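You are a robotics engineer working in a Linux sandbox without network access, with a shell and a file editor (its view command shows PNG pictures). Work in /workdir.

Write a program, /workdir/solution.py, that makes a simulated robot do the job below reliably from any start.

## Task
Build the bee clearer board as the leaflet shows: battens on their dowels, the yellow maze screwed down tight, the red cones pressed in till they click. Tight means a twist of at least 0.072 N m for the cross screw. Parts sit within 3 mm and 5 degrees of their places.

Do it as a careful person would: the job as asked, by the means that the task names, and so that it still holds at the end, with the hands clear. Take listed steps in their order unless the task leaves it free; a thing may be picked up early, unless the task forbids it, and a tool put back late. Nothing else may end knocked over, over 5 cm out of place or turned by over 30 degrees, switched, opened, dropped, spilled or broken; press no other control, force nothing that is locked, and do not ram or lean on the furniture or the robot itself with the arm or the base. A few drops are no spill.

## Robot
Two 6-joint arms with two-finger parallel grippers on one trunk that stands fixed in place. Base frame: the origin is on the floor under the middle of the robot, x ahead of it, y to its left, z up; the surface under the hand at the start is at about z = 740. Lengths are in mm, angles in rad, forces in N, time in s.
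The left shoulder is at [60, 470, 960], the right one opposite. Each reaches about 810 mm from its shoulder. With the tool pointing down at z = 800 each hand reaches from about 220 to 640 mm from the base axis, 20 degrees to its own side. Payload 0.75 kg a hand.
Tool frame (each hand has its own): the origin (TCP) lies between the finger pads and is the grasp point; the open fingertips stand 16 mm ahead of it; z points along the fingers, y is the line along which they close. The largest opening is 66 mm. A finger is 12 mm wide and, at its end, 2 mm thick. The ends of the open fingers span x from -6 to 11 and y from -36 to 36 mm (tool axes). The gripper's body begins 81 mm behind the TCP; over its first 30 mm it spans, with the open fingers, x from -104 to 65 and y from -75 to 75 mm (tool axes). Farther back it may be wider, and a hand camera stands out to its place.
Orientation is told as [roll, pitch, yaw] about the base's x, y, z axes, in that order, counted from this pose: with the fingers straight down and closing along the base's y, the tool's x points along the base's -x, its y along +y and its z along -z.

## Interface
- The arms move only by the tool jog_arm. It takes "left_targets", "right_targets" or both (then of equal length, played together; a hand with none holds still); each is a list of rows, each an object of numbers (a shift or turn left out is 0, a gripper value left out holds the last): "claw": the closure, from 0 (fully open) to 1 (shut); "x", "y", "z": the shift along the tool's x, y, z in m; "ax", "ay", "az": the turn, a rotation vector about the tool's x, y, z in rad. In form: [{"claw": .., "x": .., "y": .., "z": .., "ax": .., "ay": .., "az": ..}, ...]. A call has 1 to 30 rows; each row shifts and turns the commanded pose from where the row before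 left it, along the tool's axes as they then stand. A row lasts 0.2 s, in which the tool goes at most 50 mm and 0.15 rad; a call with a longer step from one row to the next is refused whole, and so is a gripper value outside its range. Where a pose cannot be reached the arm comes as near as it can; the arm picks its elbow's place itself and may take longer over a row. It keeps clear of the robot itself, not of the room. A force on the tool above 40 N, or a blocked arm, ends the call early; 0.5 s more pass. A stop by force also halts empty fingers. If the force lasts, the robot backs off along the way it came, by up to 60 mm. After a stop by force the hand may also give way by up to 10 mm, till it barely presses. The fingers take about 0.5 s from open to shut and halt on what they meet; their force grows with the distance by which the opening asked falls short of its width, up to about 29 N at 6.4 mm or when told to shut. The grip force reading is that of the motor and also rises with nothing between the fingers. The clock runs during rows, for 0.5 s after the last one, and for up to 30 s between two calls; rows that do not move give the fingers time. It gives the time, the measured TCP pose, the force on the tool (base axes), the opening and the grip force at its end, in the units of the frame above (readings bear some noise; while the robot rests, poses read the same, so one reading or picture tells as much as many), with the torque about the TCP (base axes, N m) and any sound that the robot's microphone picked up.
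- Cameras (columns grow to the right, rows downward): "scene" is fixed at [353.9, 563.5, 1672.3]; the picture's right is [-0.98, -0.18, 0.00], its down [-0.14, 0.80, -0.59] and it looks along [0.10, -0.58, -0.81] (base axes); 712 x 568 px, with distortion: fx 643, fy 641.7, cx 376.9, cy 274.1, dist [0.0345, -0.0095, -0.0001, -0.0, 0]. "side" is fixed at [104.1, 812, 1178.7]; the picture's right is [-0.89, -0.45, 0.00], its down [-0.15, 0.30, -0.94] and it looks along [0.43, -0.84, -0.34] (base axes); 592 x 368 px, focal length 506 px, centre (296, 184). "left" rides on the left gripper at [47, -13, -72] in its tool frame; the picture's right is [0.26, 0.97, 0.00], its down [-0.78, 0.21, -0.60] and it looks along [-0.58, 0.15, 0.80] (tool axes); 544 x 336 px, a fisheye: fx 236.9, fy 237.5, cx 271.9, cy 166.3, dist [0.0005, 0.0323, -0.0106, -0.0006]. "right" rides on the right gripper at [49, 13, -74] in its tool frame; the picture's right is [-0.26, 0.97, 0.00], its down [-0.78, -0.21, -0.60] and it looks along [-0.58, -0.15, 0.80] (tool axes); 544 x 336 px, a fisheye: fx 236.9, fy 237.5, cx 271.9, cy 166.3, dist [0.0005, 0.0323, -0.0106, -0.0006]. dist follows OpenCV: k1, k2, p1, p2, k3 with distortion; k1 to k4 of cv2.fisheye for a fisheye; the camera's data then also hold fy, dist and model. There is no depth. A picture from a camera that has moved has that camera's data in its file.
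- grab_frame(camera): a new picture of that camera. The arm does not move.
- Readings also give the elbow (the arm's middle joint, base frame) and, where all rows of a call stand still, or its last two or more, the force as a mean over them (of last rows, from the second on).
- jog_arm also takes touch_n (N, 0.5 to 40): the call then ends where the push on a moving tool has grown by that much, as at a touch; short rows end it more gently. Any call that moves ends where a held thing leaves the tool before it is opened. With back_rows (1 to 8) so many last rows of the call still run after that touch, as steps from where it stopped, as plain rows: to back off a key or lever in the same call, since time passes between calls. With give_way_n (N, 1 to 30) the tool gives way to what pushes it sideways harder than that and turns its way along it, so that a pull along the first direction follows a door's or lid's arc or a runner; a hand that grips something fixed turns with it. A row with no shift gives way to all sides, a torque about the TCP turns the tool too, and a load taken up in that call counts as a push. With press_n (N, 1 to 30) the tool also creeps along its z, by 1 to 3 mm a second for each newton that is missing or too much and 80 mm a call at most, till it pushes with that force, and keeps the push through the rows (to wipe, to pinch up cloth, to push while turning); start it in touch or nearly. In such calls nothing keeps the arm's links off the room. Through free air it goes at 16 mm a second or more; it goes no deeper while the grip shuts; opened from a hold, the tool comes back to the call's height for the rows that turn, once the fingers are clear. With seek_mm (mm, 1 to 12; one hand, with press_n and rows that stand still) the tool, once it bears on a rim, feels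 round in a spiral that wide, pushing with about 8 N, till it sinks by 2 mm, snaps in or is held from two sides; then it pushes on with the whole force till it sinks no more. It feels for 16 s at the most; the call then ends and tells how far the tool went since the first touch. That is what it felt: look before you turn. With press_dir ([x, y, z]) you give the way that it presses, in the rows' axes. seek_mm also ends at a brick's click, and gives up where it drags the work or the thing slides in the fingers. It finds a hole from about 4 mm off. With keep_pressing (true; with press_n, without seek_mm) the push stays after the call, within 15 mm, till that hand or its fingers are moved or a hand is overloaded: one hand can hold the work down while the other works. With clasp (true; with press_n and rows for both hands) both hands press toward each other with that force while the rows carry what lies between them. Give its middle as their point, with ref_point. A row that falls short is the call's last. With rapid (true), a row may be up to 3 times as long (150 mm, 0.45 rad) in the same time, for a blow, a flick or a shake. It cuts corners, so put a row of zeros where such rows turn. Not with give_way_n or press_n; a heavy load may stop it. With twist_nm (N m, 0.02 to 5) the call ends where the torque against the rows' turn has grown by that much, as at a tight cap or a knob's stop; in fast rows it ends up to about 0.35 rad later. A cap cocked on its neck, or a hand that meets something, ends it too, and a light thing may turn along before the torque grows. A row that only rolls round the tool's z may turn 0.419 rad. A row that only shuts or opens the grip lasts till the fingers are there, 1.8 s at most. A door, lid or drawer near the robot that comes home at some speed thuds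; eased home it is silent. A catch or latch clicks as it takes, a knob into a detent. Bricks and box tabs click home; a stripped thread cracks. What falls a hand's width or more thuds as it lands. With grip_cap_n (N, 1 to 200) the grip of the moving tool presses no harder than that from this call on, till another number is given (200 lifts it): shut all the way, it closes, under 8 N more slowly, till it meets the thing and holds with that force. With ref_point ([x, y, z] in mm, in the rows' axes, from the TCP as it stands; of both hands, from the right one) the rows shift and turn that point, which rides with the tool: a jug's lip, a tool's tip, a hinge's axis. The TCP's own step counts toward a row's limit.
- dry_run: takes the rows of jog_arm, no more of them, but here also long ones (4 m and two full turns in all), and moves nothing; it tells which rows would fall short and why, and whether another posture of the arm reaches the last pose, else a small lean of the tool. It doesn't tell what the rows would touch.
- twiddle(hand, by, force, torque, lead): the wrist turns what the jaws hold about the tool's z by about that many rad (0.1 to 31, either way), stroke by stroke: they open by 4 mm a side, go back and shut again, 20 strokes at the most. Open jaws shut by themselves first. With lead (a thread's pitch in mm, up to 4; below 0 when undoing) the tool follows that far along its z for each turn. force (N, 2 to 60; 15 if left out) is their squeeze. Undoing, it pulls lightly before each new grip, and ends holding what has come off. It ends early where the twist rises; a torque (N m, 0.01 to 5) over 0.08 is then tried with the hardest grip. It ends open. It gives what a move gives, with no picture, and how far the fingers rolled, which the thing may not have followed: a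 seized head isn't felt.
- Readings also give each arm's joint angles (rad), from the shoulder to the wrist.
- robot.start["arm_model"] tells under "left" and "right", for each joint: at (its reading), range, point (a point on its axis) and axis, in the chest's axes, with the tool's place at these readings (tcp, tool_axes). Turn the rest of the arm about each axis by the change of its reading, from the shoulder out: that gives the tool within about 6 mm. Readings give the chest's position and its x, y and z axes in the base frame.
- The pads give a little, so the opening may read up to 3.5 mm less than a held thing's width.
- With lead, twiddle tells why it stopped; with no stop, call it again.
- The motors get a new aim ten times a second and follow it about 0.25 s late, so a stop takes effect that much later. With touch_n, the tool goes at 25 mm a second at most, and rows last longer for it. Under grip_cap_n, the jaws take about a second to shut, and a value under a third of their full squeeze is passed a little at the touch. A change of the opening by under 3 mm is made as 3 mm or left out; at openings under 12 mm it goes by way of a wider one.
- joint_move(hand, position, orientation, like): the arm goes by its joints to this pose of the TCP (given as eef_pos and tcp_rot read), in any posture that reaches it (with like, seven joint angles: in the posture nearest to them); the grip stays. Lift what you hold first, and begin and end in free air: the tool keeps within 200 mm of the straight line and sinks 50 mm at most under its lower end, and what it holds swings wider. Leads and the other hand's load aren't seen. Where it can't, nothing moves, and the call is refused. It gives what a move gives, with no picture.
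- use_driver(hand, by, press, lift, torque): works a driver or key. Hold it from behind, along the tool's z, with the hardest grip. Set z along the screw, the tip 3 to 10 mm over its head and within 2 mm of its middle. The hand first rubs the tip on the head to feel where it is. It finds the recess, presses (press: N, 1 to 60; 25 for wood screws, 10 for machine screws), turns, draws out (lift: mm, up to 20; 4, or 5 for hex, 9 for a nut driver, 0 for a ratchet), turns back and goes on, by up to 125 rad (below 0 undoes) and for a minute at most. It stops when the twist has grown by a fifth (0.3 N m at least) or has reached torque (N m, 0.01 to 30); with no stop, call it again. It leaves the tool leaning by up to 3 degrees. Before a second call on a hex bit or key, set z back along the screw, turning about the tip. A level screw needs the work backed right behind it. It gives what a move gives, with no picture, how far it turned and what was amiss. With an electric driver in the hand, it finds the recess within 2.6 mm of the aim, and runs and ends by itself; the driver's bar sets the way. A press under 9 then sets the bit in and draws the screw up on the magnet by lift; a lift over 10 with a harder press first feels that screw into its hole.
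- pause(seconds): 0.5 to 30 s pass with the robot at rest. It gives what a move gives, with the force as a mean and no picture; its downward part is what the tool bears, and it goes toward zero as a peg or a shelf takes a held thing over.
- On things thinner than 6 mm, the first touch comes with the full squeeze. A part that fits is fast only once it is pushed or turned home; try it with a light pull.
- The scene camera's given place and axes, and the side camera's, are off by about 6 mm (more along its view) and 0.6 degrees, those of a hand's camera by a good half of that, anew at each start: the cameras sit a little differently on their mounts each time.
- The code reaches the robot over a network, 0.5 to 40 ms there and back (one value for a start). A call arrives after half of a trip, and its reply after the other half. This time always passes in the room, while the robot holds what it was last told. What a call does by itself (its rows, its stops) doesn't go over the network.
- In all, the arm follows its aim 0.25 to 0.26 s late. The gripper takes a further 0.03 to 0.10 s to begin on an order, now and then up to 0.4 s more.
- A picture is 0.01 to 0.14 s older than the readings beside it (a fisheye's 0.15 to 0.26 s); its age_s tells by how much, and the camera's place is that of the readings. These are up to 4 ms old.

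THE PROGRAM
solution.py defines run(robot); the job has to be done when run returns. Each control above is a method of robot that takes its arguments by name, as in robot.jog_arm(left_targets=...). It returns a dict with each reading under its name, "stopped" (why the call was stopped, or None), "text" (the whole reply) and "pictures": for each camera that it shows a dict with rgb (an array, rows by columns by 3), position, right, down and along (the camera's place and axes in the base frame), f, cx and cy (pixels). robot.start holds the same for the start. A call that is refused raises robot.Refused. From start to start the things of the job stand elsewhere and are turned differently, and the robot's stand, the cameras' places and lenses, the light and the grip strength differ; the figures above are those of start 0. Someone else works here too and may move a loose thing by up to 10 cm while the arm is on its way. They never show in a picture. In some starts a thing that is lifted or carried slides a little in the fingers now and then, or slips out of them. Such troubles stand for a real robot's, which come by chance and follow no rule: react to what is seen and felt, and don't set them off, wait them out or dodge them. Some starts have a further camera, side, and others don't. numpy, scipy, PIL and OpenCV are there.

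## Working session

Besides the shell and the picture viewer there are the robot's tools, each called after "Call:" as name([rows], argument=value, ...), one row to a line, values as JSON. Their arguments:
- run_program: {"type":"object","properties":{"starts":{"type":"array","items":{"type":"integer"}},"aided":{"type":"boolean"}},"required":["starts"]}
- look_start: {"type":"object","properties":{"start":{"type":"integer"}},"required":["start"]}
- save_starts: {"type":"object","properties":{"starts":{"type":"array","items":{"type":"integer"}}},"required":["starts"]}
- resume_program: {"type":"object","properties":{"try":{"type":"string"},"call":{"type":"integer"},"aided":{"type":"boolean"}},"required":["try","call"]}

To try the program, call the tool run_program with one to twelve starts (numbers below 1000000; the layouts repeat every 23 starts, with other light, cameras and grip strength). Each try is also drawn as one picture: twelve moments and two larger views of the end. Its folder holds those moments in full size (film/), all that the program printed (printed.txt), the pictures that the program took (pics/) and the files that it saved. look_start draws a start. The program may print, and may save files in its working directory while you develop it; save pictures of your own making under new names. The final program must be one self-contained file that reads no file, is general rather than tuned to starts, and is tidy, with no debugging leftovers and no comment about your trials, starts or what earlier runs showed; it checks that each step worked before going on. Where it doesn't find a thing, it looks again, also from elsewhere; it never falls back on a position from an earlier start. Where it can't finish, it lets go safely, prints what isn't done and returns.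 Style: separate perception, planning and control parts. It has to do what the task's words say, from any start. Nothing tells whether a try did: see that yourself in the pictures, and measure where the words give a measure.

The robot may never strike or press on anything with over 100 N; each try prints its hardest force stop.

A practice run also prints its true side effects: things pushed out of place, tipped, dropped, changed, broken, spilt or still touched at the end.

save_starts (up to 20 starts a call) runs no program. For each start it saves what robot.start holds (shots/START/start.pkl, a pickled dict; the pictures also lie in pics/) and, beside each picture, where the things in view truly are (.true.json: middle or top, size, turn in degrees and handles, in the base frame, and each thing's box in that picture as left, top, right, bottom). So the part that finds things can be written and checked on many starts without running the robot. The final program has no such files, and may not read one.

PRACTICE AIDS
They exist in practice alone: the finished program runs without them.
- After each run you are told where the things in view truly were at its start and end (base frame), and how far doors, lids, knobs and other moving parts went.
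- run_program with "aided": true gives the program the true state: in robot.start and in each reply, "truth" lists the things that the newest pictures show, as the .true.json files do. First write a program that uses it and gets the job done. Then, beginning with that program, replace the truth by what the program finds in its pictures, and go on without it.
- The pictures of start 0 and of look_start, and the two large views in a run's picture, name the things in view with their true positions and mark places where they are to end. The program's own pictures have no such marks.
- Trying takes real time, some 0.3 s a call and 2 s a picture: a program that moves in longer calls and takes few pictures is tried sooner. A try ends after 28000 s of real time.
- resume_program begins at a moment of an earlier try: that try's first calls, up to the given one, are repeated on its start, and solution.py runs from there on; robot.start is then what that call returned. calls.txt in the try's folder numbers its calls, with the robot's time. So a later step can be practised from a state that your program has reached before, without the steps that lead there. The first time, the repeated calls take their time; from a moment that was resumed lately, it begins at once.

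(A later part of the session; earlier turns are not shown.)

```bash
cd /workdir && awk -F'[][]' '$2>=238 && $2<=340' runs/079_start194/log.txt | cut -c1-180
```

```text
[238] board #74 1.00 249 w0.99 (-2.5 0.4 0.4 3.0 -1.0 -1.4)
[238] short batten #75 1.00 140 w0.97 (0.3 -0.1 0.2 -22.6 5.7 -0.9)
[238] sits short batten (0.4 0.2)
[239] travel 1 (1.6 1.5 2.1 3.2 -11.4 -2.0)
[240] board #76 0.96 212 w0.90 (1.1 -0.6 -0.4 -2.4 -1.6 -4.1)
[240] short batten #77 0.87 43 w0.81 (0.3 -0.1 0.2 -0.9 3.8 0.4)
[240] sits short batten (0.5)
[241] CK t=413 cpu=42 wall=541
[241] WORK maze (698.0 -447.3 740.2)
[241] rake 2.61
[242] travel 1 (-3.4 1.2 -10.3 -1.0 27.0 4.2)
[243] maze #78 0.15 27 w0.11 (11.7 -11.4 1.4 -1.7 -2.9 12.2)
[243] maze #79 0.42 63 w0.29 (21.9 -33.4 5.8 -7.9 -13.7 37.8)
[243] maze #80 0.45 67 w0.30 (22.8 -33.6 5.0 -9.3 -38.8 28.6)
[243] MISHAP the maze is not seen where it was
[246] CK t=425 cpu=45 wall=552
[247] travel 1 (-2.1 0.3 2.0 4.7 -20.6 -0.6)
[248] travel 1 (0.1 2.0 -1.4 9.0 -9.3 3.8)
[249] board #81 0.97 184 w0.93 (-0.1 0.4 -1.4 3.9 0.1 -1.1)
[250] travel 1 (-1.1 0.8 -0.4 3.1 5.5 0.9)
[251] board #82 0.99 235 w0.96 (0.4 0.0 0.9 -1.6 -0.3 -0.4)
[252] travel 1 (3.3 -2.2 3.0 -9.3 -15.0 2.4)
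[253] board #83 0.98 236 w0.96 (0.8 0.4 0.5 -0.7 -2.5 3.6)
[254] travel 1 (0.3 -0.8 2.5 -16.6 -12.5 -5.7)
[255] board #84 0.97 122 w0.90 (-0.4 -0.4 0.2 -0.2 -0.4 -0.5)
[256] travel 1 (-4.8 2.3 -5.3 12.6 16.1 -1.5)
[257] board #85 0.96 73 w0.84 (-0.0 -0.3 0.3 -0.5 0.3 -1.4)
[258] travel 1 (-0.7 2.9 -5.8 -0.6 17.8 -4.2)
[259] board #86 0.99 97 w0.98 (-0.0 0.1 0.4 -0.5 -0.1 -1.0)
[260] travel 1 (0.1 0.2 4.2 -7.3 -14.0 5.4)
[261] travel 1 (2.4 -0.1 1.4 -2.2 -14.2 2.7)
[262] board #87 0.96 144 w0.90 (0.1 -0.4 0.1 -1.3 -2.0 1.0)
[263] travel 1 (-1.6 -0.6 -5.8 -8.4 16.1 -3.0)
[264] board #88 0.94 230 w0.92 (0.4 0.2 0.0 0.0 -1.9 5.0)
[265] travel 1 (1.8 -1.7 3.2 6.2 -13.4 -4.9)
[266] board #89 0.94 292 w0.91 (-0.5 0.3 0.0 -3.0 -2.4 -1.9)
[267] travel 1 (0.8 3.4 0.7 14.9 -5.4 1.7)
[268] board #90 1.00 31 w0.91 (-0.5 -0.3 -0.8 -1.5 0.8 0.4)
[269] travel 1 (-0.6 1.2 -4.3 -1.8 19.9 3.1)
[270] board #91 0.97 86 w0.94 (0.9 -0.6 -0.0 -0.6 -1.1 -0.8)
[271] travel 1 (-1.6 -1.8 -2.6 -0.3 9.6 -1.5)
[272] board #92 1.00 57 w0.88 (0.9 0.3 0.6 1.0 -0.2 -0.5)
[273] travel 1 (-0.2 -1.2 3.3 1.6 -15.7 -0.3)
[273] find maze 0.52 (728.0 -493.0) 0.94
[273] find cone 0.75 (389.0 -556.0) 0.99
[273] find cone 0.67 (341.0 275.0) 0.98
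[273] find cone 0.62 (299.0 -583.0) 0.99
[273] find cone 0.49 (299.0 182.0) 0.97
[273] stock #93 245.00 -607.00 board (391.8 -115.0) long  (296.8 -115.0) long  (486.8 -115.0) short (391.8 -365.0) short (391.8 135.0) screw (620.6 -477.1) screw (620.5 -455.1) scr
[273] CK t=465 cpu=55 wall=606
[273] WORK maze (727.9 -493.3 739.4)
[273] rake 4.90
[274] travel 1 (-0.9 3.7 -7.1 5.8 19.2 -1.3)
[275] maze #94 0.98 189 w0.91 (0.7 -0.1 2.0 -3.3 -1.8 1.4)
[279] CK t=486 cpu=56 wall=624
[280] travel 1 (-3.1 -1.8 1.0 3.1 -27.3 3.4)
[281] travel 1 (2.0 -2.6 -2.3 13.5 -6.4 3.2)
[282] board #95 0.99 227 w0.97 (0.8 -0.4 1.2 -1.4 -2.2 -2.7)
[283] travel 1 (-0.6 0.4 -0.7 2.2 2.1 -5.7)
[284] board #96 0.99 151 w0.93 (0.5 -0.7 0.2 -2.2 -0.9 2.0)
[285] travel 1 (1.0 0.2 1.1 0.7 -11.1 5.1)
[286] board #97 0.99 250 w0.99 (-0.8 0.8 -0.1 0.8 -1.2 1.1)
[287] travel 1 (-1.1 -1.9 2.9 -15.0 -2.3 5.6)
[288] board #98 0.94 76 w0.86 (-0.2 -0.7 0.3 -0.8 0.2 -0.4)
[289] travel 1 (0.7 1.2 -5.9 6.8 13.5 -8.3)
[290] board #99 0.99 116 w0.94 (-0.3 -0.5 0.2 -0.5 0.3 -1.7)
[291] travel 1 (-2.8 -0.9 -3.4 1.4 13.5 6.7)
[292] board #100 1.00 7 w0.00 (0.1 -0.0 -0.0 0.0 -0.0 0.0)
[292] board #101 1.00 8 w0.00 (0.1 -0.0 -0.0 0.0 -0.0 0.3)
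[293] travel 1 (-1.4 1.2 2.0 -9.7 -17.1 0.6)
[294] travel 1 (-1.0 -2.4 1.2 -1.7 -6.6 -3.5)
[295] board #102 0.95 240 w0.92 (0.3 0.1 0.3 0.3 -2.1 1.5)
[296] travel 1 (-0.5 -1.0 -5.6 -12.0 7.4 0.5)
[297] board #103 0.97 236 w0.92 (0.6 -0.1 -0.1 1.6 -1.9 0.8)
[298] travel 1 (1.8 1.6 3.0 6.4 -13.8 0.3)
[299] board #104 0.97 363 w0.96 (0.4 0.2 -0.1 -2.1 -2.6 -2.6)
[300] travel 1 (-0.3 1.8 2.1 10.4 -6.4 0.1)
[301] board #105 0.99 71 w0.97 (-0.1 -0.1 -0.7 -2.0 -0.5 1.4)
[302] travel 1 (-1.8 2.3 -4.5 -0.3 17.9 -6.8)
[303] board #106 0.95 96 w0.93 (0.8 -0.1 -0.4 -1.1 -1.2 -1.1)
[304] travel 1 (-1.0 -1.5 -3.6 -2.1 17.2 6.6)
[305] board #107 0.00 0 w0.00 (0.0 0.0 0.0 0.0 0.0 0.0)
[305] board #108 0.00 0 w0.00 (0.0 0.0 0.0 0.0 0.0 0.0)
[306] travel 1 (0.4 -1.4 5.0 3.1 -21.5 -2.5)
[306] find maze 0.58 (704.0 -511.0) 0.92
[306] find cone 0.76 (389.0 -559.0) 0.99
[306] find cone 0.68 (341.0 272.0) 0.97
[306] find cone 0.62 (302.0 -583.0) 0.99
[306] find cone 0.53 (296.0 185.0) 0.98
[306] stock #109 245.00 -607.00 board (391.9 -115.0) long  (296.9 -115.0) long  (486.9 -115.1) short (391.7 -365.0) short (392.0 135.0) screw (620.6 -477.1) screw (620.5 -455.1) sc
[306] CK t=527 cpu=67 wall=683
[306] WORK maze (701.5 -511.1 739.9)
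[306] fit right 3.30 29.89
[307] travel 1 (-2.2 2.7 -11.2 5.8 16.4 3.3)
[308] maze #110 1.00 200 w0.99 (1.9 0.6 1.5 -1.5 -2.0 8.1)
[315] reached (0.8 -0.2 2.3 3.1 1.6 -6.2)
[316] shut 54.80 32.60
[320] travel 3 (-0.2 -3.0 -0.4 -12.6 -9.4 -5.3)
[321] maze #111 1.00 178 w0.99 (-0.1 -0.1 2.3 3.0 2.4 -7.5)
[321] board #112 0.98 144 w0.00 (-0.2 0.6 0.9 0.6 -2.7 -3.5)
[323] maze #113 1.00 178 w0.99 (0.0 -0.0 0.1 0.5 -0.3 0.2)
[323] board #114 0.82 119 w0.00 (-0.3 1.9 0.7 -0.7 -6.3 -0.6)
[329] peck (-0.3 -0.0 0.0 -0.2 -0.1 0.0) (0.6 0.5 0.4 1.0 0.4 0.7)
[330] down (3.8 2.5 7.1 4.5 2.5 8.1) (0.8 -2.5 8.8)
[333] maze #115 1.00 178 w0.99 (-0.0 -0.0 -0.0 -9.5 1.6 -0.0)
[333] board #116 0.82 118 w0.00 (-0.3 1.7 0.6 -1.1 -6.1 0.5)
[339] peck (-0.2 0.4 0.0 0.2 0.4 0.0) (-0.2 1.3 0.8 0.5 1.3 0.8)
[340] down (2.3 2.8 7.2 3.0 2.8 8.1) (-2.6 -1.3 10.7)
```

```bash
cd /workdir && cat src/70_hands.py
```

```text
# ======================================================================================
# Control: taking, carrying and fitting parts
# ======================================================================================

class Hold:
    """A part in one hand or in both, with each tool's pose in the part's axes."""

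    def __init__(self, part, grips):
        self.part, self.arms, self.origin = part, list(grips), part.frame
        self.grips = {arm: grip.tool for arm, grip in grips.items()}
        self.opening = min(grip.opening for grip in grips.values())
        self.widths = {arm: arm.opening for arm in grips}
        part.carrier, part.seat = self.arms[0], None
        self.regrip(self.arms[0], self.grips[self.arms[0]])

    def regrip(self, arm, grip):
        self.grips[arm] = grip
        self.part.local = inverse(self.grips[self.arms[0]])

    def expected(self, arm):
        """The part's pose by this hand's grip, and in line with the other hand if that holds it too."""
        frame, pivot = arm.tool @ inverse(self.grips[arm]), apply(arm.tool, Fingers.PAD)
        for other in set(self.arms) - {arm}:
            assumed, actual = (unit(apply(tool, Fingers.PAD) - pivot) for tool in (frame @ self.grips[other], other.tool))
            frame = pose(pivot, rot(cross(assumed, actual))) @ shifted(frame, -pivot)
        return frame

    def tools(self, frame):
        """The tools' poses that bring the part to this pose."""
        return {arm: frame @ grip for arm, grip in self.grips.items()}

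    def slipped(self):
        return [arm for arm, width in self.widths.items() if arm.opening < 0.55 * width]


def all_raised(tools, height):
    return {arm: raised(tool, height) for arm, tool in tools.items()}


class Hands:
    """The basic things that the hands do with parts."""

    HOVER, LIFT, OVER_A_CONE, CARRYING_SPEED = 38.0, 32.0, 64.0, 0.7

    def __init__(self, rig, room, sight):
        self.rig, self.room, self.sight, self.board = rig, room, sight, sight.board
        self.hold = None

    def travel(self, arm, tool, opening=None):
        """Takes a tool to a pose, over whatever is in the way."""
        load = self.hold.part if self.hold and arm in self.hold.arms else None
        stations = route(arm, arm.joints_for(tool), self.room, load)
        self.rig.swing_through(arm, stations, self.CARRYING_SPEED if load else 1.0, opening=opening)
        note("travel", len(stations), twist_between(tool, arm.tool) * [1, 1, 1, 1e3, 1e3, 1e3])  # DEV

    def rise(self, arms, height):
        self.rig.glide({arm: raised(arm.tool, height) for arm in arms})

    def park(self, arm):
        """Moves a hand up and aside, out of the other's way."""
        rest = pose(arm.shoulder * (0, 0.9, 0) + (370, 0, 960), DOWN)
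        if norm(arm.tool[:3, 3] - rest[:3, 3]) > 30:
            self.travel(arm, rest)

    def make_room_for(self, arms):
        for arm in self.rig.arms.values():
            if arm not in arms:
                self.park(arm)

    def reach_round(self, part, grips):
        """Brings open fingers round a part, having looked at it from close by."""
        self.make_room_for(grips)
        narrow = min(grip.opening for grip in grips.values()) < 20          # such fingers would hide the part
        for arm, grip in grips.items():
            self.travel(arm, raised(part.frame @ grip.tool, self.HOVER), 40 if narrow else grip.opening)
        goals = {arm: self.sight.locate(arm, self.rig.look(arm), part) @ grip.tool for arm, grip in grips.items()}
        for arm, grip in grips.items() if narrow else ():
            self.rig.set_opening([arm], grip.opening)
        if any(norm(arm.misses(goal, [np.zeros(3)])[0, :2]) > 3 for arm, goal in goals.items()):
            self.rig.glide(all_raised(goals, 24))
        for _ in range(3):
            self.rig.glide(all_raised(goals, 7))
            self.rig.glide(goals, free=False)
            self.rig.settle(goals, 1.1, 1.1, tries=4)
            if all(norm(arm.misses(goal, [Fingers.PAD])[0]) < (1.8 if part.shape is SCREW else 3.5)
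                   for arm, goal in goals.items()):
                break
        note("reached", [twist_between(arm.tool, goal) * [1, 1, 1, 1e3, 1e3, 1e3] for arm, goal in goals.items()])  # DEV

    def shut_on(self, arms, shape, relax=True):
        self.rig.set_opening(arms, 0, relax, grip_cap_n=20 if shape is CONE else 200)
        note("shut", [arm.opening for arm in arms], [self.rig.reply[a.hand + "_gripper_force"] for a in arms])  # DEV
        if not all(shape.GRIPPED[0] < arm.opening < shape.GRIPPED[1] for arm in arms):
            raise Mishap(f"the fingers did not close on the {shape.name}")

    def take(self, part, grips):
        self.reach_round(part, grips)
        if part.shape is SCREW:
            part.ride(None)                 # no longer counted on to stand in the block
        self.shut_on(grips, part.shape, relax=part.shape is not SCREW)
        arm, grip = next(iter(grips.items()))
        if part.shape is CONE and arm.opening > 2 * Cone.BAND_RADIUS + 2:       # on the thin flange, not on the band
            grips = {arm: grip._replace(tool=raised(grip.tool, 3.5 if is_lying(part.frame) else 2.0))}
            self.rig.set_opening([arm], grip.opening)
            self.rig.glide({arm: part.frame @ grips[arm].tool}, free=False)
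            self.shut_on(grips, CONE)
        self.hold = Hold(part, grips)
        self.rise(grips, self.LIFT)
        self.check_hold()

    def check_hold(self):
        if self.hold.slipped():
            raise Mishap(f"the {self.hold.part.shape.name} slipped from the fingers")

    def carry(self, frame):
        """Takes the held part to a pose."""
        tools = self.hold.tools(frame)
        if len(tools) == 1:
            self.travel(*tools.popitem())
        else:
            start = self.hold.part.frame
            height = max(start[2, 3], frame[2, 3], TABLE + self.OVER_A_CONE)
            for station in (raised(start, height - start[2, 3]), raised(frame, height - frame[2, 3])):
                self.rig.glide(self.hold.tools(station), self.CARRYING_SPEED)
            self.rig.glide(tools)
        self.check_hold()

    def release(self):
        """Opens the fingers and draws them up."""
        hold, self.hold = self.hold, None
        hold.part.ride(self.board if resting_height(hold.part.frame[:3, 3], self.board) > TABLE else None)
        self.rig.set_opening(hold.arms, hold.opening)
        self.rise(hold.arms, self.HOVER)

    def put_down(self, frame):
        """Sets the held part down at a pose and lets go of it."""
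        hold = self.hold
        self.carry(raised(frame, 22))
        for arm in hold.arms:
            self.sight.held(arm, self.rig.look(arm), hold)
        self.rig.glide(hold.tools(raised(frame, 6)))
        self.rig.glide(hold.tools(raised(frame, -0.7)), free=False)
        note("put", twist_between(frame, hold.part.frame) * [1, 1, 1, 1e3, 1e3, 1e3])  # DEV
        self.release()
        hold.part.frame = at_rest(hold.part.shape, frame)
        self.sight.board_was_touched()

    def let_go(self):
        """Frees the hands after a mishap; a part that is still held is put back."""
        hold = self.hold
        with contextlib.suppress(Mishap):
            if hold is not None and not hold.slipped():
                self.rig.glide({arm: raised(arm.tool, 25) for arm in hold.arms})
                self.put_down(hold.origin)
        with contextlib.suppress(Mishap):
            if self.hold is not None and len(hold.slipped()) < len(hold.arms):
                height = resting_height(hold.part.frame[:3, 3], self.board) + 26
                self.rig.glide({arm: raised(arm.tool, min(height - arm.tool[2, 3], 0))
                                for arm in hold.arms if arm not in hold.slipped()}, 0.3, free=False)
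        if self.hold is not None:
            self.hold = None
            hold.part.ride(None)
        for arm in self.rig.arms.values():
            self.rig.set_opening([arm], min(arm.opening + 14, Fingers.WIDEST))
            if arm.tool[2, 3] < TABLE + 80:
                with contextlib.suppress(Mishap):
                    self.rise([arm], 45)
        self.sight.board_was_touched()

    def rake(self, part, arm, tools):
        """Leads the shut fingers along a stroke behind a part, having looked at it from close by."""
        self.make_room_for([arm])
        self.travel(arm, raised(tools[0], self.HOVER), 40)
        planned = inverse(part.frame)
        tools = self.sight.locate(arm, self.rig.look(arm), part) @ planned @ tools
        self.rig.glide({arm: raised(tools[0], 16)}, opening=0, grip_cap_n=10)
        self.rig.glide({arm: tools[0]}, 0.5, free=False)
        self.rig.settle({arm: tools[0]}, 3.0, 1.5, tries=3)
        self.rig.trace(arm, tools[1:], 4)
        self.rise([arm], self.HOVER)

    def pull_board(self, batten, grips, place):
        """Slides the board to a place by a batten that sits on its dowels."""
        self.reach_round(batten, grips)
        self.shut_on(grips, LONG)
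        shift = place @ inverse(self.board.frame)
        self.rig.glide({arm: shift @ arm.tool for arm in grips}, 0.3, free=False)
        self.board.frame = place
        self.sight.calibration.board_may_have_moved(4, 0.015)
        self.rig.set_opening(grips, min(grip.opening for grip in grips.values()))
        self.rise(grips, self.HOVER)
        for arm in grips:
            self.sight.board_in(arm, self.rig.look(arm))

    def _press_in(self, arm):
        """Presses on what is held, harder step by step, until it clicks."""
        start = arm.q
        with contextlib.suppress(Mishap):
            for force in (12, 17, 22, 26, 30, 34, 38):
                if self.rig.clicked:
                    break
                self.rig.swing({arm: arm.pressing(start, -force * EZ)}, free=False)
                note("press", force, arm.tool[:3, 3], arm.force, self.rig.clicked)  # DEV
        self.rig.swing({arm: arm.q}, free=False)

    def _aim(self, seat):
        """Looks at the held part and the board. Returns the tools' poses that seat the part."""
        hold, goals = self.hold, {}
        for arm in hold.arms:
            view = self.rig.look(arm)
            self.sight.held(arm, view, hold)
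            goals[arm] = self.sight.board_in(arm, view) @ seat @ hold.grips[arm]
        return goals

    def _mating_points(self):
        """For each hand the points of the held part that it has to aim, in its tool's axes."""
        points = {arm: apply(inverse(grip), self.hold.part.shape.holes) for arm, grip in self.hold.grips.items()}
        if len(points) == 1:
            return points
        return {arm: own[[norm(own).argmin()]] for arm, own in points.items()}

    def _offsets(self, goals):
        """For each hand where its mating points are, counted from where the goals have them."""
        return {arm: -arm.misses(goals[arm], points) for arm, points in self._mating_points().items()}

    def height_over(self, goals):
        return max(offsets[:, 2].mean() for offsets in self._offsets(goals).values())

    def peck(self, mouths, attempt):
        """Dips the held part into its holes by the shoulders alone, which keep their line.

        Mouths are the tools' poses at which it just enters. Later attempts aim ever more beside them.
        """
        beside = 0.45 * np.sqrt(max(attempt - 1, 0)) * rot_z(2.4 * attempt)[:, 0]
        mouths, points = {arm: shifted(mouth, beside) for arm, mouth in mouths.items()}, self._mating_points()
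        speeds = {arm: carried(arm.tool[:3, 3], apply(arm.tool, own).mean(0))[:3] @ arm.kinematics.jacobian(arm.q)[:, 1]
                  for arm, own in points.items()}
        way = np.mean([speed / speed[2] for speed in speeds.values()], 0)
        self.rig.glide({arm: shifted(mouth, 2.8 * way) for arm, mouth in mouths.items()})
        for _ in range(5):
            heights = {arm: own[:, 2].mean() for arm, own in self._offsets(mouths).items()
                       if norm(own - own[:, 2:] * way).max() > 0.45 or not 1.2 < own[:, 2].mean() < 4.5}
            if not heights:
                break
            self.rig.swing({arm: arm.correction(shifted(mouths[arm], np.clip(height, 1.8, 4) * way), points[arm])
                            for arm, height in heights.items()})
        before = self._offsets(mouths)
        self.rig.swing({arm: arm.q - np.eye(6)[1] * (own[:, 2].mean() + 3) / speeds[arm][2]
                        for arm, own in before.items()}, free=False)
        note("peck", [own - own[:, 2:] * way for own in before.values()], list(self._offsets(mouths).values()))  # DEV

    def mate(self, seat, depth):
        """Lowers the held part onto its seat on the board; it has to slide in by depth, a cone till it clicks."""
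        hold = self.hold
        self.carry(raised(self.board.frame @ seat, depth + 14))
        goals, self.rig.clicked, presses = self._aim(seat), False, 0
        for attempt in range(12):
            self.rig.glide(all_raised(goals, depth + 4))
            goals = self._aim(seat)
            self.peck(all_raised(goals, depth), attempt)
            self.rig.glide(all_raised(goals, depth - 7), 0.1, free=False)
            note("down", list(self._offsets(goals).values()), [a.force for a in hold.arms])  # DEV
            self.sight.board_was_touched()
            self.check_hold()
            if hold.part.shape is CONE:
                if self.height_over(goals) < depth - 1.3:
                    self._press_in(hold.arms[0])
                    presses += 1
                if self.rig.clicked:
                    return
            elif self.height_over(goals) < depth - 3:
                self.rig.glide(all_raised(goals, -2), 0.15, free=False)
                note("home", list(self._offsets(goals).values()), [a.force for a in hold.arms])  # DEV
                return
            self.rig.glide(all_raised(goals, depth + 8))
            self.check_hold()
            if presses == 4:
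                break
        raise Mishap(f"the {hold.part.shape.name} does not go onto its seat")

    def lap_in(self, seat):
        """Lays a short batten in between the long ones, and nudges it along till it drops on its dowels.

        Its shoulders have less play than a hand can aim for. So it is first brought in a little
        inside its seat, where the long battens stand at full height and guide the shoulders.
        """
        hold, (arm,) = self.hold, self.hold.arms
        camera = hold.grips[arm] @ arm.model.mount
        near, far = sorted(SHORT.holes, key=lambda hole: norm(hole - camera[:3, 3]))
        along, outward = unit(far - near), np.sign(seat[0, 3]) * seat[0, :3]

        def offset(ahead, out, near_up, far_up):
            turn = rot(cross(along, (far_up - near_up) * EZ) / norm(far - near))
            return pose(near + ahead * along + out * outward + near_up * EZ - turn @ near, turn)

        def tool(*offsets):
            return seated @ offset(*offsets) @ hold.grips[arm]

        def state():  # DEV
            m = apply(inverse(seated) @ arm.tool @ inverse(hold.grips[arm]), np.array([near, far])) - (near, far)  # DEV
            return np.c_[m @ along, m @ outward, m[:, 2]], arm.force  # DEV

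        for attempt in range(4):
            self.carry(self.board.frame @ seat @ offset(0, 27, 28, 28))
            seated = self._aim(seat)[arm] @ inverse(hold.grips[arm])
            play = 3.5 + 4 * attempt
            self.rig.trace(arm, [tool(play, -5, 27, 33), tool(play, -5, 22, 31)])
            self.rig.settle({arm: tool(play, -5, 22, 31)}, 1.2, 1.5, self._mating_points(), 3)
            note("over", state())  # DEV
            back = 0.5 - play
            self.rig.trace(arm, [tool(play, -5, 13, 23), tool(back, -5, 13, 23), tool(back, -5, 11, 11),
                                 tool(back / 2, -5, 8, 7)], 4)
            note("landed", state())  # DEV
            self.sight.board_was_touched()
            self.check_hold()
            if (apply(inverse(seated) @ hold.part.frame, SHORT.holes) - SHORT.holes)[:, 2].max() < 11.2:
                self.rig.set_opening([arm], SHORT.WIDTH + 4)
                for out, up in ((4.5, 6), (-4, 4), (5, 3), (-3.5, 2), (0, 2)):
                    self.rig.trace(arm, [tool(0, out, up, up)], 8)
                    short = arm.misses(tool(0, out, up, up), [Fingers.PAD])[0] @ seated[:3, :3] @ outward
                    if short * out > 4:
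                        self.rig.trace(arm, [tool(0, out + np.clip(short, -2, 2), up, up)], 4)
                    note("wiggle", out, short, state())  # DEV
                note("home", state())  # DEV
                return
            self.rig.glide({arm: tool(0, -5, 28, 28)})
        raise Mishap("the short batten does not go between the long ones")
```

```bash
cd /workdir && cat src/90_job.py
```

```text
# ======================================================================================
# The job
# ======================================================================================

class Job:
    """Fills the slots in the leaflet's order, and looks round anew after each mishap."""

    MISHAPS, STEPS = 14, 120

    def __init__(self, robot):
        self.rig, self.room = Rig(robot), Room()
        self.sight = Sight(self.rig, self.room)
        self.hands = Hands(self.rig, self.room, self.sight)
        self.screwing, self.survey = Screwing(self.hands), Survey(self.hands)
        self.arms, self.board = list(self.rig.arms.values()), self.sight.board
        self.planner = Planner(self.arms, self.room, self.board)
        self.place, self.tight, self.mishaps, self.rakes = None, [], 0, 0
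        self.surveyed = self.inspected = False

    def run(self):
        for _ in range(self.STEPS):
            checkpoint(self)  # DEV
            try:
                if not self.step():
                    break
            except Mishap as mishap:
                print(f"Mishap: {mishap}.")
                note("MISHAP", mishap)  # DEV
                self.mishaps, self.surveyed = self.mishaps + 1, False
                self.hands.let_go()
                if self.mishaps > self.MISHAPS:
                    break
                if self.mishaps % 5 == 4:
                    self.survey.distrust_calibration()
        with contextlib.suppress(Mishap):
            self.hands.make_room_for([])
        undone = [slot.name for slot in SLOTS if not self.done(slot)]
        print("Not done: " + ", ".join(undone) + "." if undone else "The board is built.")

    def occupant(self, slot):
        return next((part for part in self.room.of(slot.shape) if part.seat is not None
                     and norm(part.seat[:3, 3] - slot.seats[0][:3, 3]) < 1), None)

    def done(self, slot):
        part = self.occupant(slot)
        return part is not None and (slot.shape is not SCREW or part in self.tight)

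    def loose(self, shape):
        return [part for part in self.room.of(shape) if part.seat is None]

    def step(self):
        """Does the next thing that is to be done. Tells whether there was one."""
        pending = [slot for slot in SLOTS if not self.done(slot)]
        if not self.surveyed:
            self.survey.look_round()
            self.recognise_seated()
            self.surveyed = True
        elif not pending:
            if self.inspected:
                return False
            self.inspect()
        elif pending[0] is not SLOTS[0] and not self.board_is_in_place():
            self.bring_board()
        else:
            self.work_on([slot for slot in pending if slot.shape is pending[0].shape])
        return True

    def board_is_in_place(self):
        return self.place is not None and norm(self.board.frame[:3, 3] - self.place[:3, 3]) < 25

    def work_on(self, slots):
        """Takes the nearest loose part a step towards one of these alike slots."""
        shape = slots[0].shape
        empty = [slot for slot in slots if self.occupant(slot) is None][:1 if shape is LONG else None]
        if not empty:
            screw = self.occupant(slots[0])
            self.screwing.drive(screw)
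            self.tight.append(screw)
            return
        if not self.loose(shape):
            raise Mishap(f"no {shape.name} is to be found")
        pairs = sorted(itertools.product(self.loose(shape), empty), key=lambda pair: norm(
            pair[0].frame[:2, 3] - (self.board.frame @ pair[1].seats[0])[:2, 3]))
        if not any(self.advance(part, slot) for part, slot in pairs):
            raise Mishap(f"no {shape.name} can be taken where it lies")

    def advance(self, part, slot):
        """Fits a part, or moves it to where that is easier. Tells whether there was a way."""
        note("WORK", slot.name, part.frame[:3, 3])  # DEV
        if part.shape is CONE and is_lying(part.frame):
            return self.shift(part, self.planner.righting(part, slot))
        move = direct = self.planner.fitting(part, slot)
        if (part.shape is not SCREW or is_lying(part.frame)) and (direct is None or direct.cost > 2 * Planner.EASY):
            move = cheapest([direct, self.planner.relay(part, slot)])
        hard = move is None or move.cost > 2 * Planner.EASY + 6 * self.rakes
        if part.shape in (SHORT, MAZE) and hard and self.rake(part):
            return True
        if move is None or move is not direct:
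            return self.shift(part, move)
        note("fit", [arm.hand for arm in move.grips], move.cost, [np.degrees(tilt_of(DOWN @ (part.frame @ grip.tool)[:3, :3])) for grip in move.grips.values()])  # DEV
        self.hands.take(part, move.grips)
        self.fit(part, min(slot.seats, key=lambda seat: np.abs(self.board.frame @ seat - move.target).sum()))
        return True

    def rake(self, part):
        """Swings an end of a part nearer. Tells whether there was a way."""
        stroke = self.planner.raking(part)
        if stroke is None:
            return False
        self.hands.rake(part, *stroke)
        self.rakes, self.surveyed = self.rakes + 1, False
        return True

    def shift(self, part, move):
        """Carries out a move to a resting place. Tells whether there was one."""
        if move is None:
            return False
        note("shift", part.shape.name, [arm.hand for arm in move.grips], move.cost, move.target[:3, 3], np.degrees(tilt_of(move.target)))  # DEV
        self.hands.take(part, move.grips)
        self.hands.put_down(move.target)
        return True

    def bring_board(self):
        """Takes a step towards pulling the board within reach, since its far side is not."""
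        place = self.planner.working_place()
        way = self.planner.board_way(place)
        intruders = [thing for thing in self.planner.intruders(way) if thing.shape in (LONG, SHORT, MAZE, CONE)]
        part = min(intruders, key=lambda thing: thing.shape is LONG, default=None)
        if part is None:
            batten = self.occupant(SLOTS[0])
            move = self.planner.two_handed(batten, place @ batten.seat)
            if move is None:
                raise Mishap("the board is out of reach")
            self.hands.pull_board(batten, move.grips, place)
            self.place = place
        elif not self.shift(part, self.planner.ride(part) if part.shape is LONG else self.planner.clearing(part, way)):
            raise Mishap(f"the {part.shape.name} cannot be taken out of the board's way")

    def fit(self, part, seat):
        """Puts the held part onto its seat, and checks that it sits there."""
        if part.shape is SCREW:
            self.screwing.insert(seat)
            return
        if part.shape is SHORT:
            self.hands.lap_in(seat)
        else:
            self.hands.mate(seat, {LONG: Board.DOWEL_HEIGHT, MAZE: Board.PEG_HEIGHT, CONE: Cone.COLLAR}[part.shape])
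        self.hands.release()
        if part.shape is CONE:
            part.seat = part.local = seat
        elif not self.sits(part, seat):
            raise Mishap(f"the {part.shape.name} does not sit on its seat")

    def sits(self, part, seat):
        """Looks whether a part is on a seat, and notes it as fitted or as loose.

        A view hides a shift along its line of sight, so a short batten is seen both along and across.
        """
        holes, found = apply(self.board.frame @ seat, part.shape.holes), part.frame
        part.carrier, part.seat, part.local = self.board, seat, seat
        looks = [(point, (0.9, -0.5, 0)) for point in (holes if part.shape is LONG else [holes.mean(0)])]
        if part.shape is SHORT:
            looks.append((0.85 * holes[holes[:, 0].argmin()] + 0.15 * holes[holes[:, 0].argmax()], (-0.5, -0.9, -0.2)))
        for point, turns in looks:
            misses = (self._miss_of_seat(part, point, turn) for turn in turns)
            if next((miss for miss in misses if miss is not None), np.inf) > 2.0:
                part.seat, part.frame = None, found
                return False
        return True

    def _miss_of_seat(self, part, point, turn):
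        """How far a part lies off its seat near a point, or None if this view does not tell."""
        arm = min(self.arms, key=lambda arm: norm(arm.shoulder - point))
        tool = looking_at(arm, point, 175, turn * np.sign(arm.shoulder[1]), deg(24))
        if tool is None or self.room.hand_gap(tool, Fingers.WIDEST) < 5:
            return None
        self.hands.make_room_for([arm])
        self.hands.travel(arm, tool, Fingers.WIDEST)
        try:
            misses = self.sight.off_seat(arm, self.rig.look(arm), part, part.seat)
        except Mishap:
            return None
        near = norm(apply(part.frame, part.shape.holes) - point) < 130
        note("sits", part.shape.name, misses[near])  # DEV
        return misses[near].max()

    def recognise_seated(self):
        """Counts battens and the maze as fitted where they are found on their seats."""
        for slot in SLOTS:
            for part, seat in itertools.product(self.loose(slot.shape), slot.seats):
                points = [np.sort(apply(frame, slot.shape.holes), 0) for frame in (part.frame, self.board.frame @ seat)]
                if (slot.shape in (LONG, SHORT, MAZE) and self.occupant(slot) is None
                        and np.abs(points[0] - points[1])[:, :2].max() < 10):
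                    self.sits(part, seat)

    def inspect(self):
        """Checks that the short battens, which lie loose on top, have stayed down during the later steps."""
        for part in [self.occupant(slot) for slot in SLOTS if slot.shape is SHORT]:
            if not self.sits(part, part.seat):
                raise Mishap("a short batten has left its seat")
        self.inspected = True


def run(robot):
    Job(robot).run()
```

```bash
cd /workdir && awk -F'[][]' '$2>=340 && $2<=940' runs/079_start194/log.txt | grep -E "peck|down|home|board #.*w0.00|maze #|MISHAP|sits|fit" | cut -c1-150 | awk 'NR<=40 || NR>=150' | head -110
```

```text
[340] down (2.3 2.8 7.2 3.0 2.8 8.1) (-2.6 -1.3 10.7)
[343] maze #117 1.00 180 w0.99 (-0.0 -0.1 0.0 -6.7 -0.9 0.6)
[343] board #118 0.82 120 w0.00 (-0.0 1.2 0.3 -0.7 -5.3 -0.6)
[348] peck (-0.3 0.0 0.0 -0.4 -0.1 0.0) (-0.5 0.1 1.1 -0.0 0.1 1.0)
[349] down (2.4 3.5 7.2 3.2 3.5 8.5) (-4.1 -4.6 12.2)
[352] maze #119 1.00 180 w0.99 (0.0 -0.0 0.0 -11.9 -1.3 -0.7)
[352] board #120 0.83 120 w0.00 (0.4 0.7 -0.2 -1.2 -4.7 -0.3)
[354] peck (-0.0 0.3 0.0 0.1 0.3 0.0) (0.2 1.7 1.2 0.6 1.7 1.4)
[355] down (2.7 3.9 7.5 2.4 3.9 8.8) (-1.6 -1.7 11.5)
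[358] maze #121 1.00 179 w0.99 (0.0 -0.0 0.0 -10.7 -2.4 -0.1)
[358] board #122 0.82 120 w0.00 (0.1 0.9 0.6 0.6 -3.9 -1.8)
[363] peck (-0.2 -0.1 0.0 -0.3 0.0 0.0) (-0.0 0.9 1.1 -0.1 0.9 0.6)
[364] down (1.9 3.0 6.8 2.2 3.0 7.7) (-3.5 -2.9 12.0)
[367] maze #123 0.98 176 w0.97 (-0.0 -0.1 0.0 -10.4 -1.5 0.1)
[367] board #124 0.82 119 w0.00 (-0.3 0.8 0.2 -0.7 -3.7 1.1)
[371] peck (-0.1 -0.3 0.0 -0.3 -0.2 0.0) (0.7 0.8 0.8 1.2 0.8 0.8)
[372] down (3.0 3.3 7.0 3.6 3.3 8.4) (-2.3 -2.6 10.9)
[375] maze #125 0.99 178 w0.98 (0.0 -0.1 0.0 -14.8 -1.8 -0.3)
[375] board #126 0.82 119 w0.00 (0.1 0.4 0.2 -0.4 -2.8 -0.4)
[378] peck (0.4 0.2 0.0 0.0 0.2 0.0) (0.6 0.9 1.0 0.8 0.9 0.9)
[379] down (3.1 3.9 7.2 3.3 3.9 8.2) (-1.3 -0.9 11.4)
[382] maze #127 1.00 178 w0.99 (0.0 -0.1 0.0 -6.7 -1.5 -0.2)
[382] board #128 0.82 119 w0.00 (-0.2 0.5 0.2 -0.4 -2.8 0.7)
[389] peck (1.5 -0.3 0.0 1.6 -0.4 0.0) (1.4 0.9 0.8 1.8 0.9 1.2)
[390] down (3.4 1.9 7.3 3.9 1.9 8.5) (-1.3 -1.5 9.5)
[393] maze #129 1.00 179 w0.99 (0.0 -0.0 0.0 -9.0 -1.8 0.3)
[393] board #130 0.82 119 w0.00 (0.3 0.3 0.2 -0.4 -2.2 -0.9)
[399] peck (0.0 -0.1 0.0 0.4 -0.1 0.0) (0.2 0.9 0.7 0.4 0.9 0.9)
[400] down (3.9 3.3 7.1 4.0 3.3 8.4) (-1.0 -2.0 9.7)
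[403] maze #131 1.00 181 w0.99 (0.0 -0.0 -0.0 -12.0 2.5 0.4)
[403] board #132 0.83 120 w0.00 (-0.2 0.3 0.3 -0.2 -2.2 -0.8)
[405] peck (-0.2 0.3 0.0 -0.2 0.4 0.0) (-0.3 1.2 1.0 -0.4 1.2 0.8)
[406] down (1.0 3.5 6.9 1.2 3.5 7.8) (-5.0 -2.8 9.1)
[409] maze #133 1.00 181 w0.99 (-0.0 -0.0 0.0 -7.9 -4.2 -0.0)
[409] board #134 0.81 118 w0.00 (-0.1 0.1 0.2 -0.3 -1.8 0.3)
[416] peck (0.2 -1.2 0.0 0.4 -1.0 0.0) (0.5 -0.2 1.2 1.3 -0.2 1.0)
[417] down (3.7 1.6 7.3 4.5 1.6 8.3) (-4.5 -3.5 10.2)
[420] maze #135 0.99 179 w0.98 (0.0 -0.0 -0.0 -9.8 -0.9 0.6)
[420] board #136 0.82 119 w0.00 (0.2 -0.1 0.3 -0.1 -1.4 0.7)
[422] peck (0.1 -0.2 0.0 0.2 -0.2 0.0) (0.6 -0.1 0.7 0.6 -0.1 0.6)
[755] peck (0.6 0.2 0.0 1.3 0.2 0.0) (1.8 1.7 0.8 2.9 1.7 1.0)
[756] down (4.9 4.9 7.3 5.3 4.9 8.6) (-1.8 0.2 11.6)
[757] MISHAP the maze does not go onto its seat
[762] maze #222 0.99 180 w0.96 (0.0 -0.0 0.1 10.2 9.8 0.7)
[814] board #241 0.00 0 w0.00 (0.0 0.0 0.0 0.0 0.0 0.0)
[814] board #242 0.00 0 w0.00 (0.0 0.0 0.0 0.0 0.0 0.0)
[815] fit right 4.14 29.74
[817] maze #244 1.00 198 w0.99 (3.1 -0.7 0.1 0.2 0.6 5.0)
[826] maze #245 1.00 180 w0.99 (-0.0 0.5 -0.7 -3.1 -5.5 -0.6)
[828] maze #247 0.99 177 w0.98 (0.0 0.0 0.0 -0.7 -2.6 0.1)
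[828] board #248 0.81 117 w0.00 (-0.1 0.1 0.7 2.6 -3.4 -1.7)
[834] peck (0.3 -0.0 0.0 0.4 -0.0 0.0) (0.1 0.1 1.0 0.0 0.1 0.7)
[835] down (1.1 3.4 6.7 0.3 3.4 7.9) (-1.8 -1.6 11.5)
[838] maze #249 0.99 179 w0.98 (-0.0 -0.1 -0.0 -8.9 1.8 -0.3)
[838] board #250 0.81 118 w0.00 (-0.6 0.0 -0.6 0.5 -1.9 -1.2)
[845] peck (0.2 0.6 0.0 0.3 0.5 0.0) (0.3 1.3 1.2 0.3 1.3 1.7)
[846] down (2.2 2.7 8.1 2.2 2.7 9.1) (-2.2 -3.4 12.5)
[849] maze #251 0.99 179 w0.98 (0.0 -0.0 0.1 -6.3 -0.4 0.6)
[849] board #252 0.81 117 w0.00 (0.6 0.1 0.3 0.6 -1.4 0.9)
[853] peck (0.0 -0.3 0.0 -0.2 -0.3 0.0) (0.6 1.0 0.7 0.8 1.0 0.9)
[854] down (2.6 2.9 7.1 3.3 2.8 8.5) (-3.6 -4.5 14.4)
[857] maze #253 0.99 178 w0.98 (-0.0 -0.1 -0.0 -11.6 3.3 -0.4)
[857] board #254 0.82 120 w0.00 (-0.1 0.1 0.1 1.2 -1.7 -0.4)
[860] peck (0.0 -0.1 0.0 -0.2 -0.2 0.0) (0.5 0.6 0.6 0.6 0.6 0.9)
[861] down (2.8 2.7 7.4 3.3 2.7 8.5) (-2.3 -3.7 13.2)
[864] maze #255 0.99 178 w0.98 (0.0 -0.1 0.1 -7.4 -3.7 0.1)
[864] board #256 0.82 119 w0.00 (0.3 0.0 0.2 1.4 -0.8 -0.4)
[871] peck (0.4 -0.3 0.0 1.2 -0.2 0.0) (1.0 1.0 1.3 2.0 1.0 1.0)
[872] down (2.8 3.3 7.1 3.1 3.3 8.4) (-2.7 -1.9 8.8)
[875] maze #257 0.99 179 w0.98 (-0.0 -0.1 0.0 -9.2 3.6 -0.2)
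[875] board #258 0.82 121 w0.00 (-0.2 0.1 0.4 1.2 -1.0 -0.3)
[882] peck (-0.9 1.0 0.0 -1.3 0.8 0.0) (-1.2 1.2 0.4 -1.9 1.2 0.9)
[883] down (2.0 3.3 6.9 1.0 3.3 7.7) (-2.1 -2.0 11.3)
[886] maze #259 0.98 179 w0.97 (0.0 -0.0 0.0 -4.7 -2.4 0.0)
[886] board #260 0.82 121 w0.00 (0.2 -0.0 0.5 1.6 -0.3 -2.8)
[892] peck (-0.3 0.1 0.0 -0.3 -0.0 0.0) (0.4 0.5 0.2 0.9 0.5 0.5)
[893] down (1.5 2.1 6.8 1.7 2.0 8.0) (-4.0 -3.9 12.4)
[896] maze #261 0.99 181 w0.98 (-0.0 -0.0 0.0 -9.3 -0.7 0.1)
[896] board #262 0.81 118 w0.00 (0.5 0.0 -0.1 0.5 -1.1 2.0)
[899] peck (0.2 0.1 0.0 0.1 0.1 0.0) (0.8 1.1 1.0 1.1 1.0 1.0)
[900] down (2.5 2.0 7.4 3.0 2.0 8.3) (-3.5 -4.7 13.5)
[903] maze #263 0.99 181 w0.98 (-0.0 -0.1 0.0 -5.8 4.6 -0.1)
[903] board #264 0.82 121 w0.00 (-0.7 0.0 0.3 0.6 -0.6 0.7)
[910] peck (-0.4 -0.3 0.0 -0.6 -0.3 0.0) (0.4 0.5 0.7 0.5 0.5 1.0)
[911] down (4.1 2.3 7.0 5.0 2.3 8.3) (-0.4 -2.8 11.6)
[914] maze #265 0.99 181 w0.98 (-0.0 -0.1 0.0 -10.6 -0.4 0.3)
[914] board #266 0.82 119 w0.00 (0.1 -0.0 0.2 0.9 -0.3 -0.9)
[921] peck (0.5 -0.3 0.0 0.5 -0.4 0.0) (0.7 0.4 0.4 1.7 0.4 0.7)
[922] down (1.7 3.7 6.6 2.0 3.7 8.3) (-4.6 -2.9 10.1)
[925] maze #267 0.99 181 w0.98 (-0.0 -0.1 0.1 -15.0 0.5 -0.3)
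[925] board #268 0.82 120 w0.00 (-0.2 -0.1 0.1 0.8 0.2 0.5)
[932] peck (0.8 -1.4 0.0 1.1 -1.3 0.0) (0.7 -1.4 0.9 0.9 -1.4 0.2)
[933] down (2.2 -1.4 2.4 2.8 -1.4 2.3) (-0.8 -1.9 2.5)
[934] home (2.0 -1.3 0.8 2.9 -1.3 0.8) (-0.4 -1.8 1.6)
[938] maze #270 0.99 109 w0.96 (0.3 0.2 -0.5 1.2 0.5 -3.9)
[938] sits maze (0.4 0.2)
[939] fit right 0.05 3.93
```

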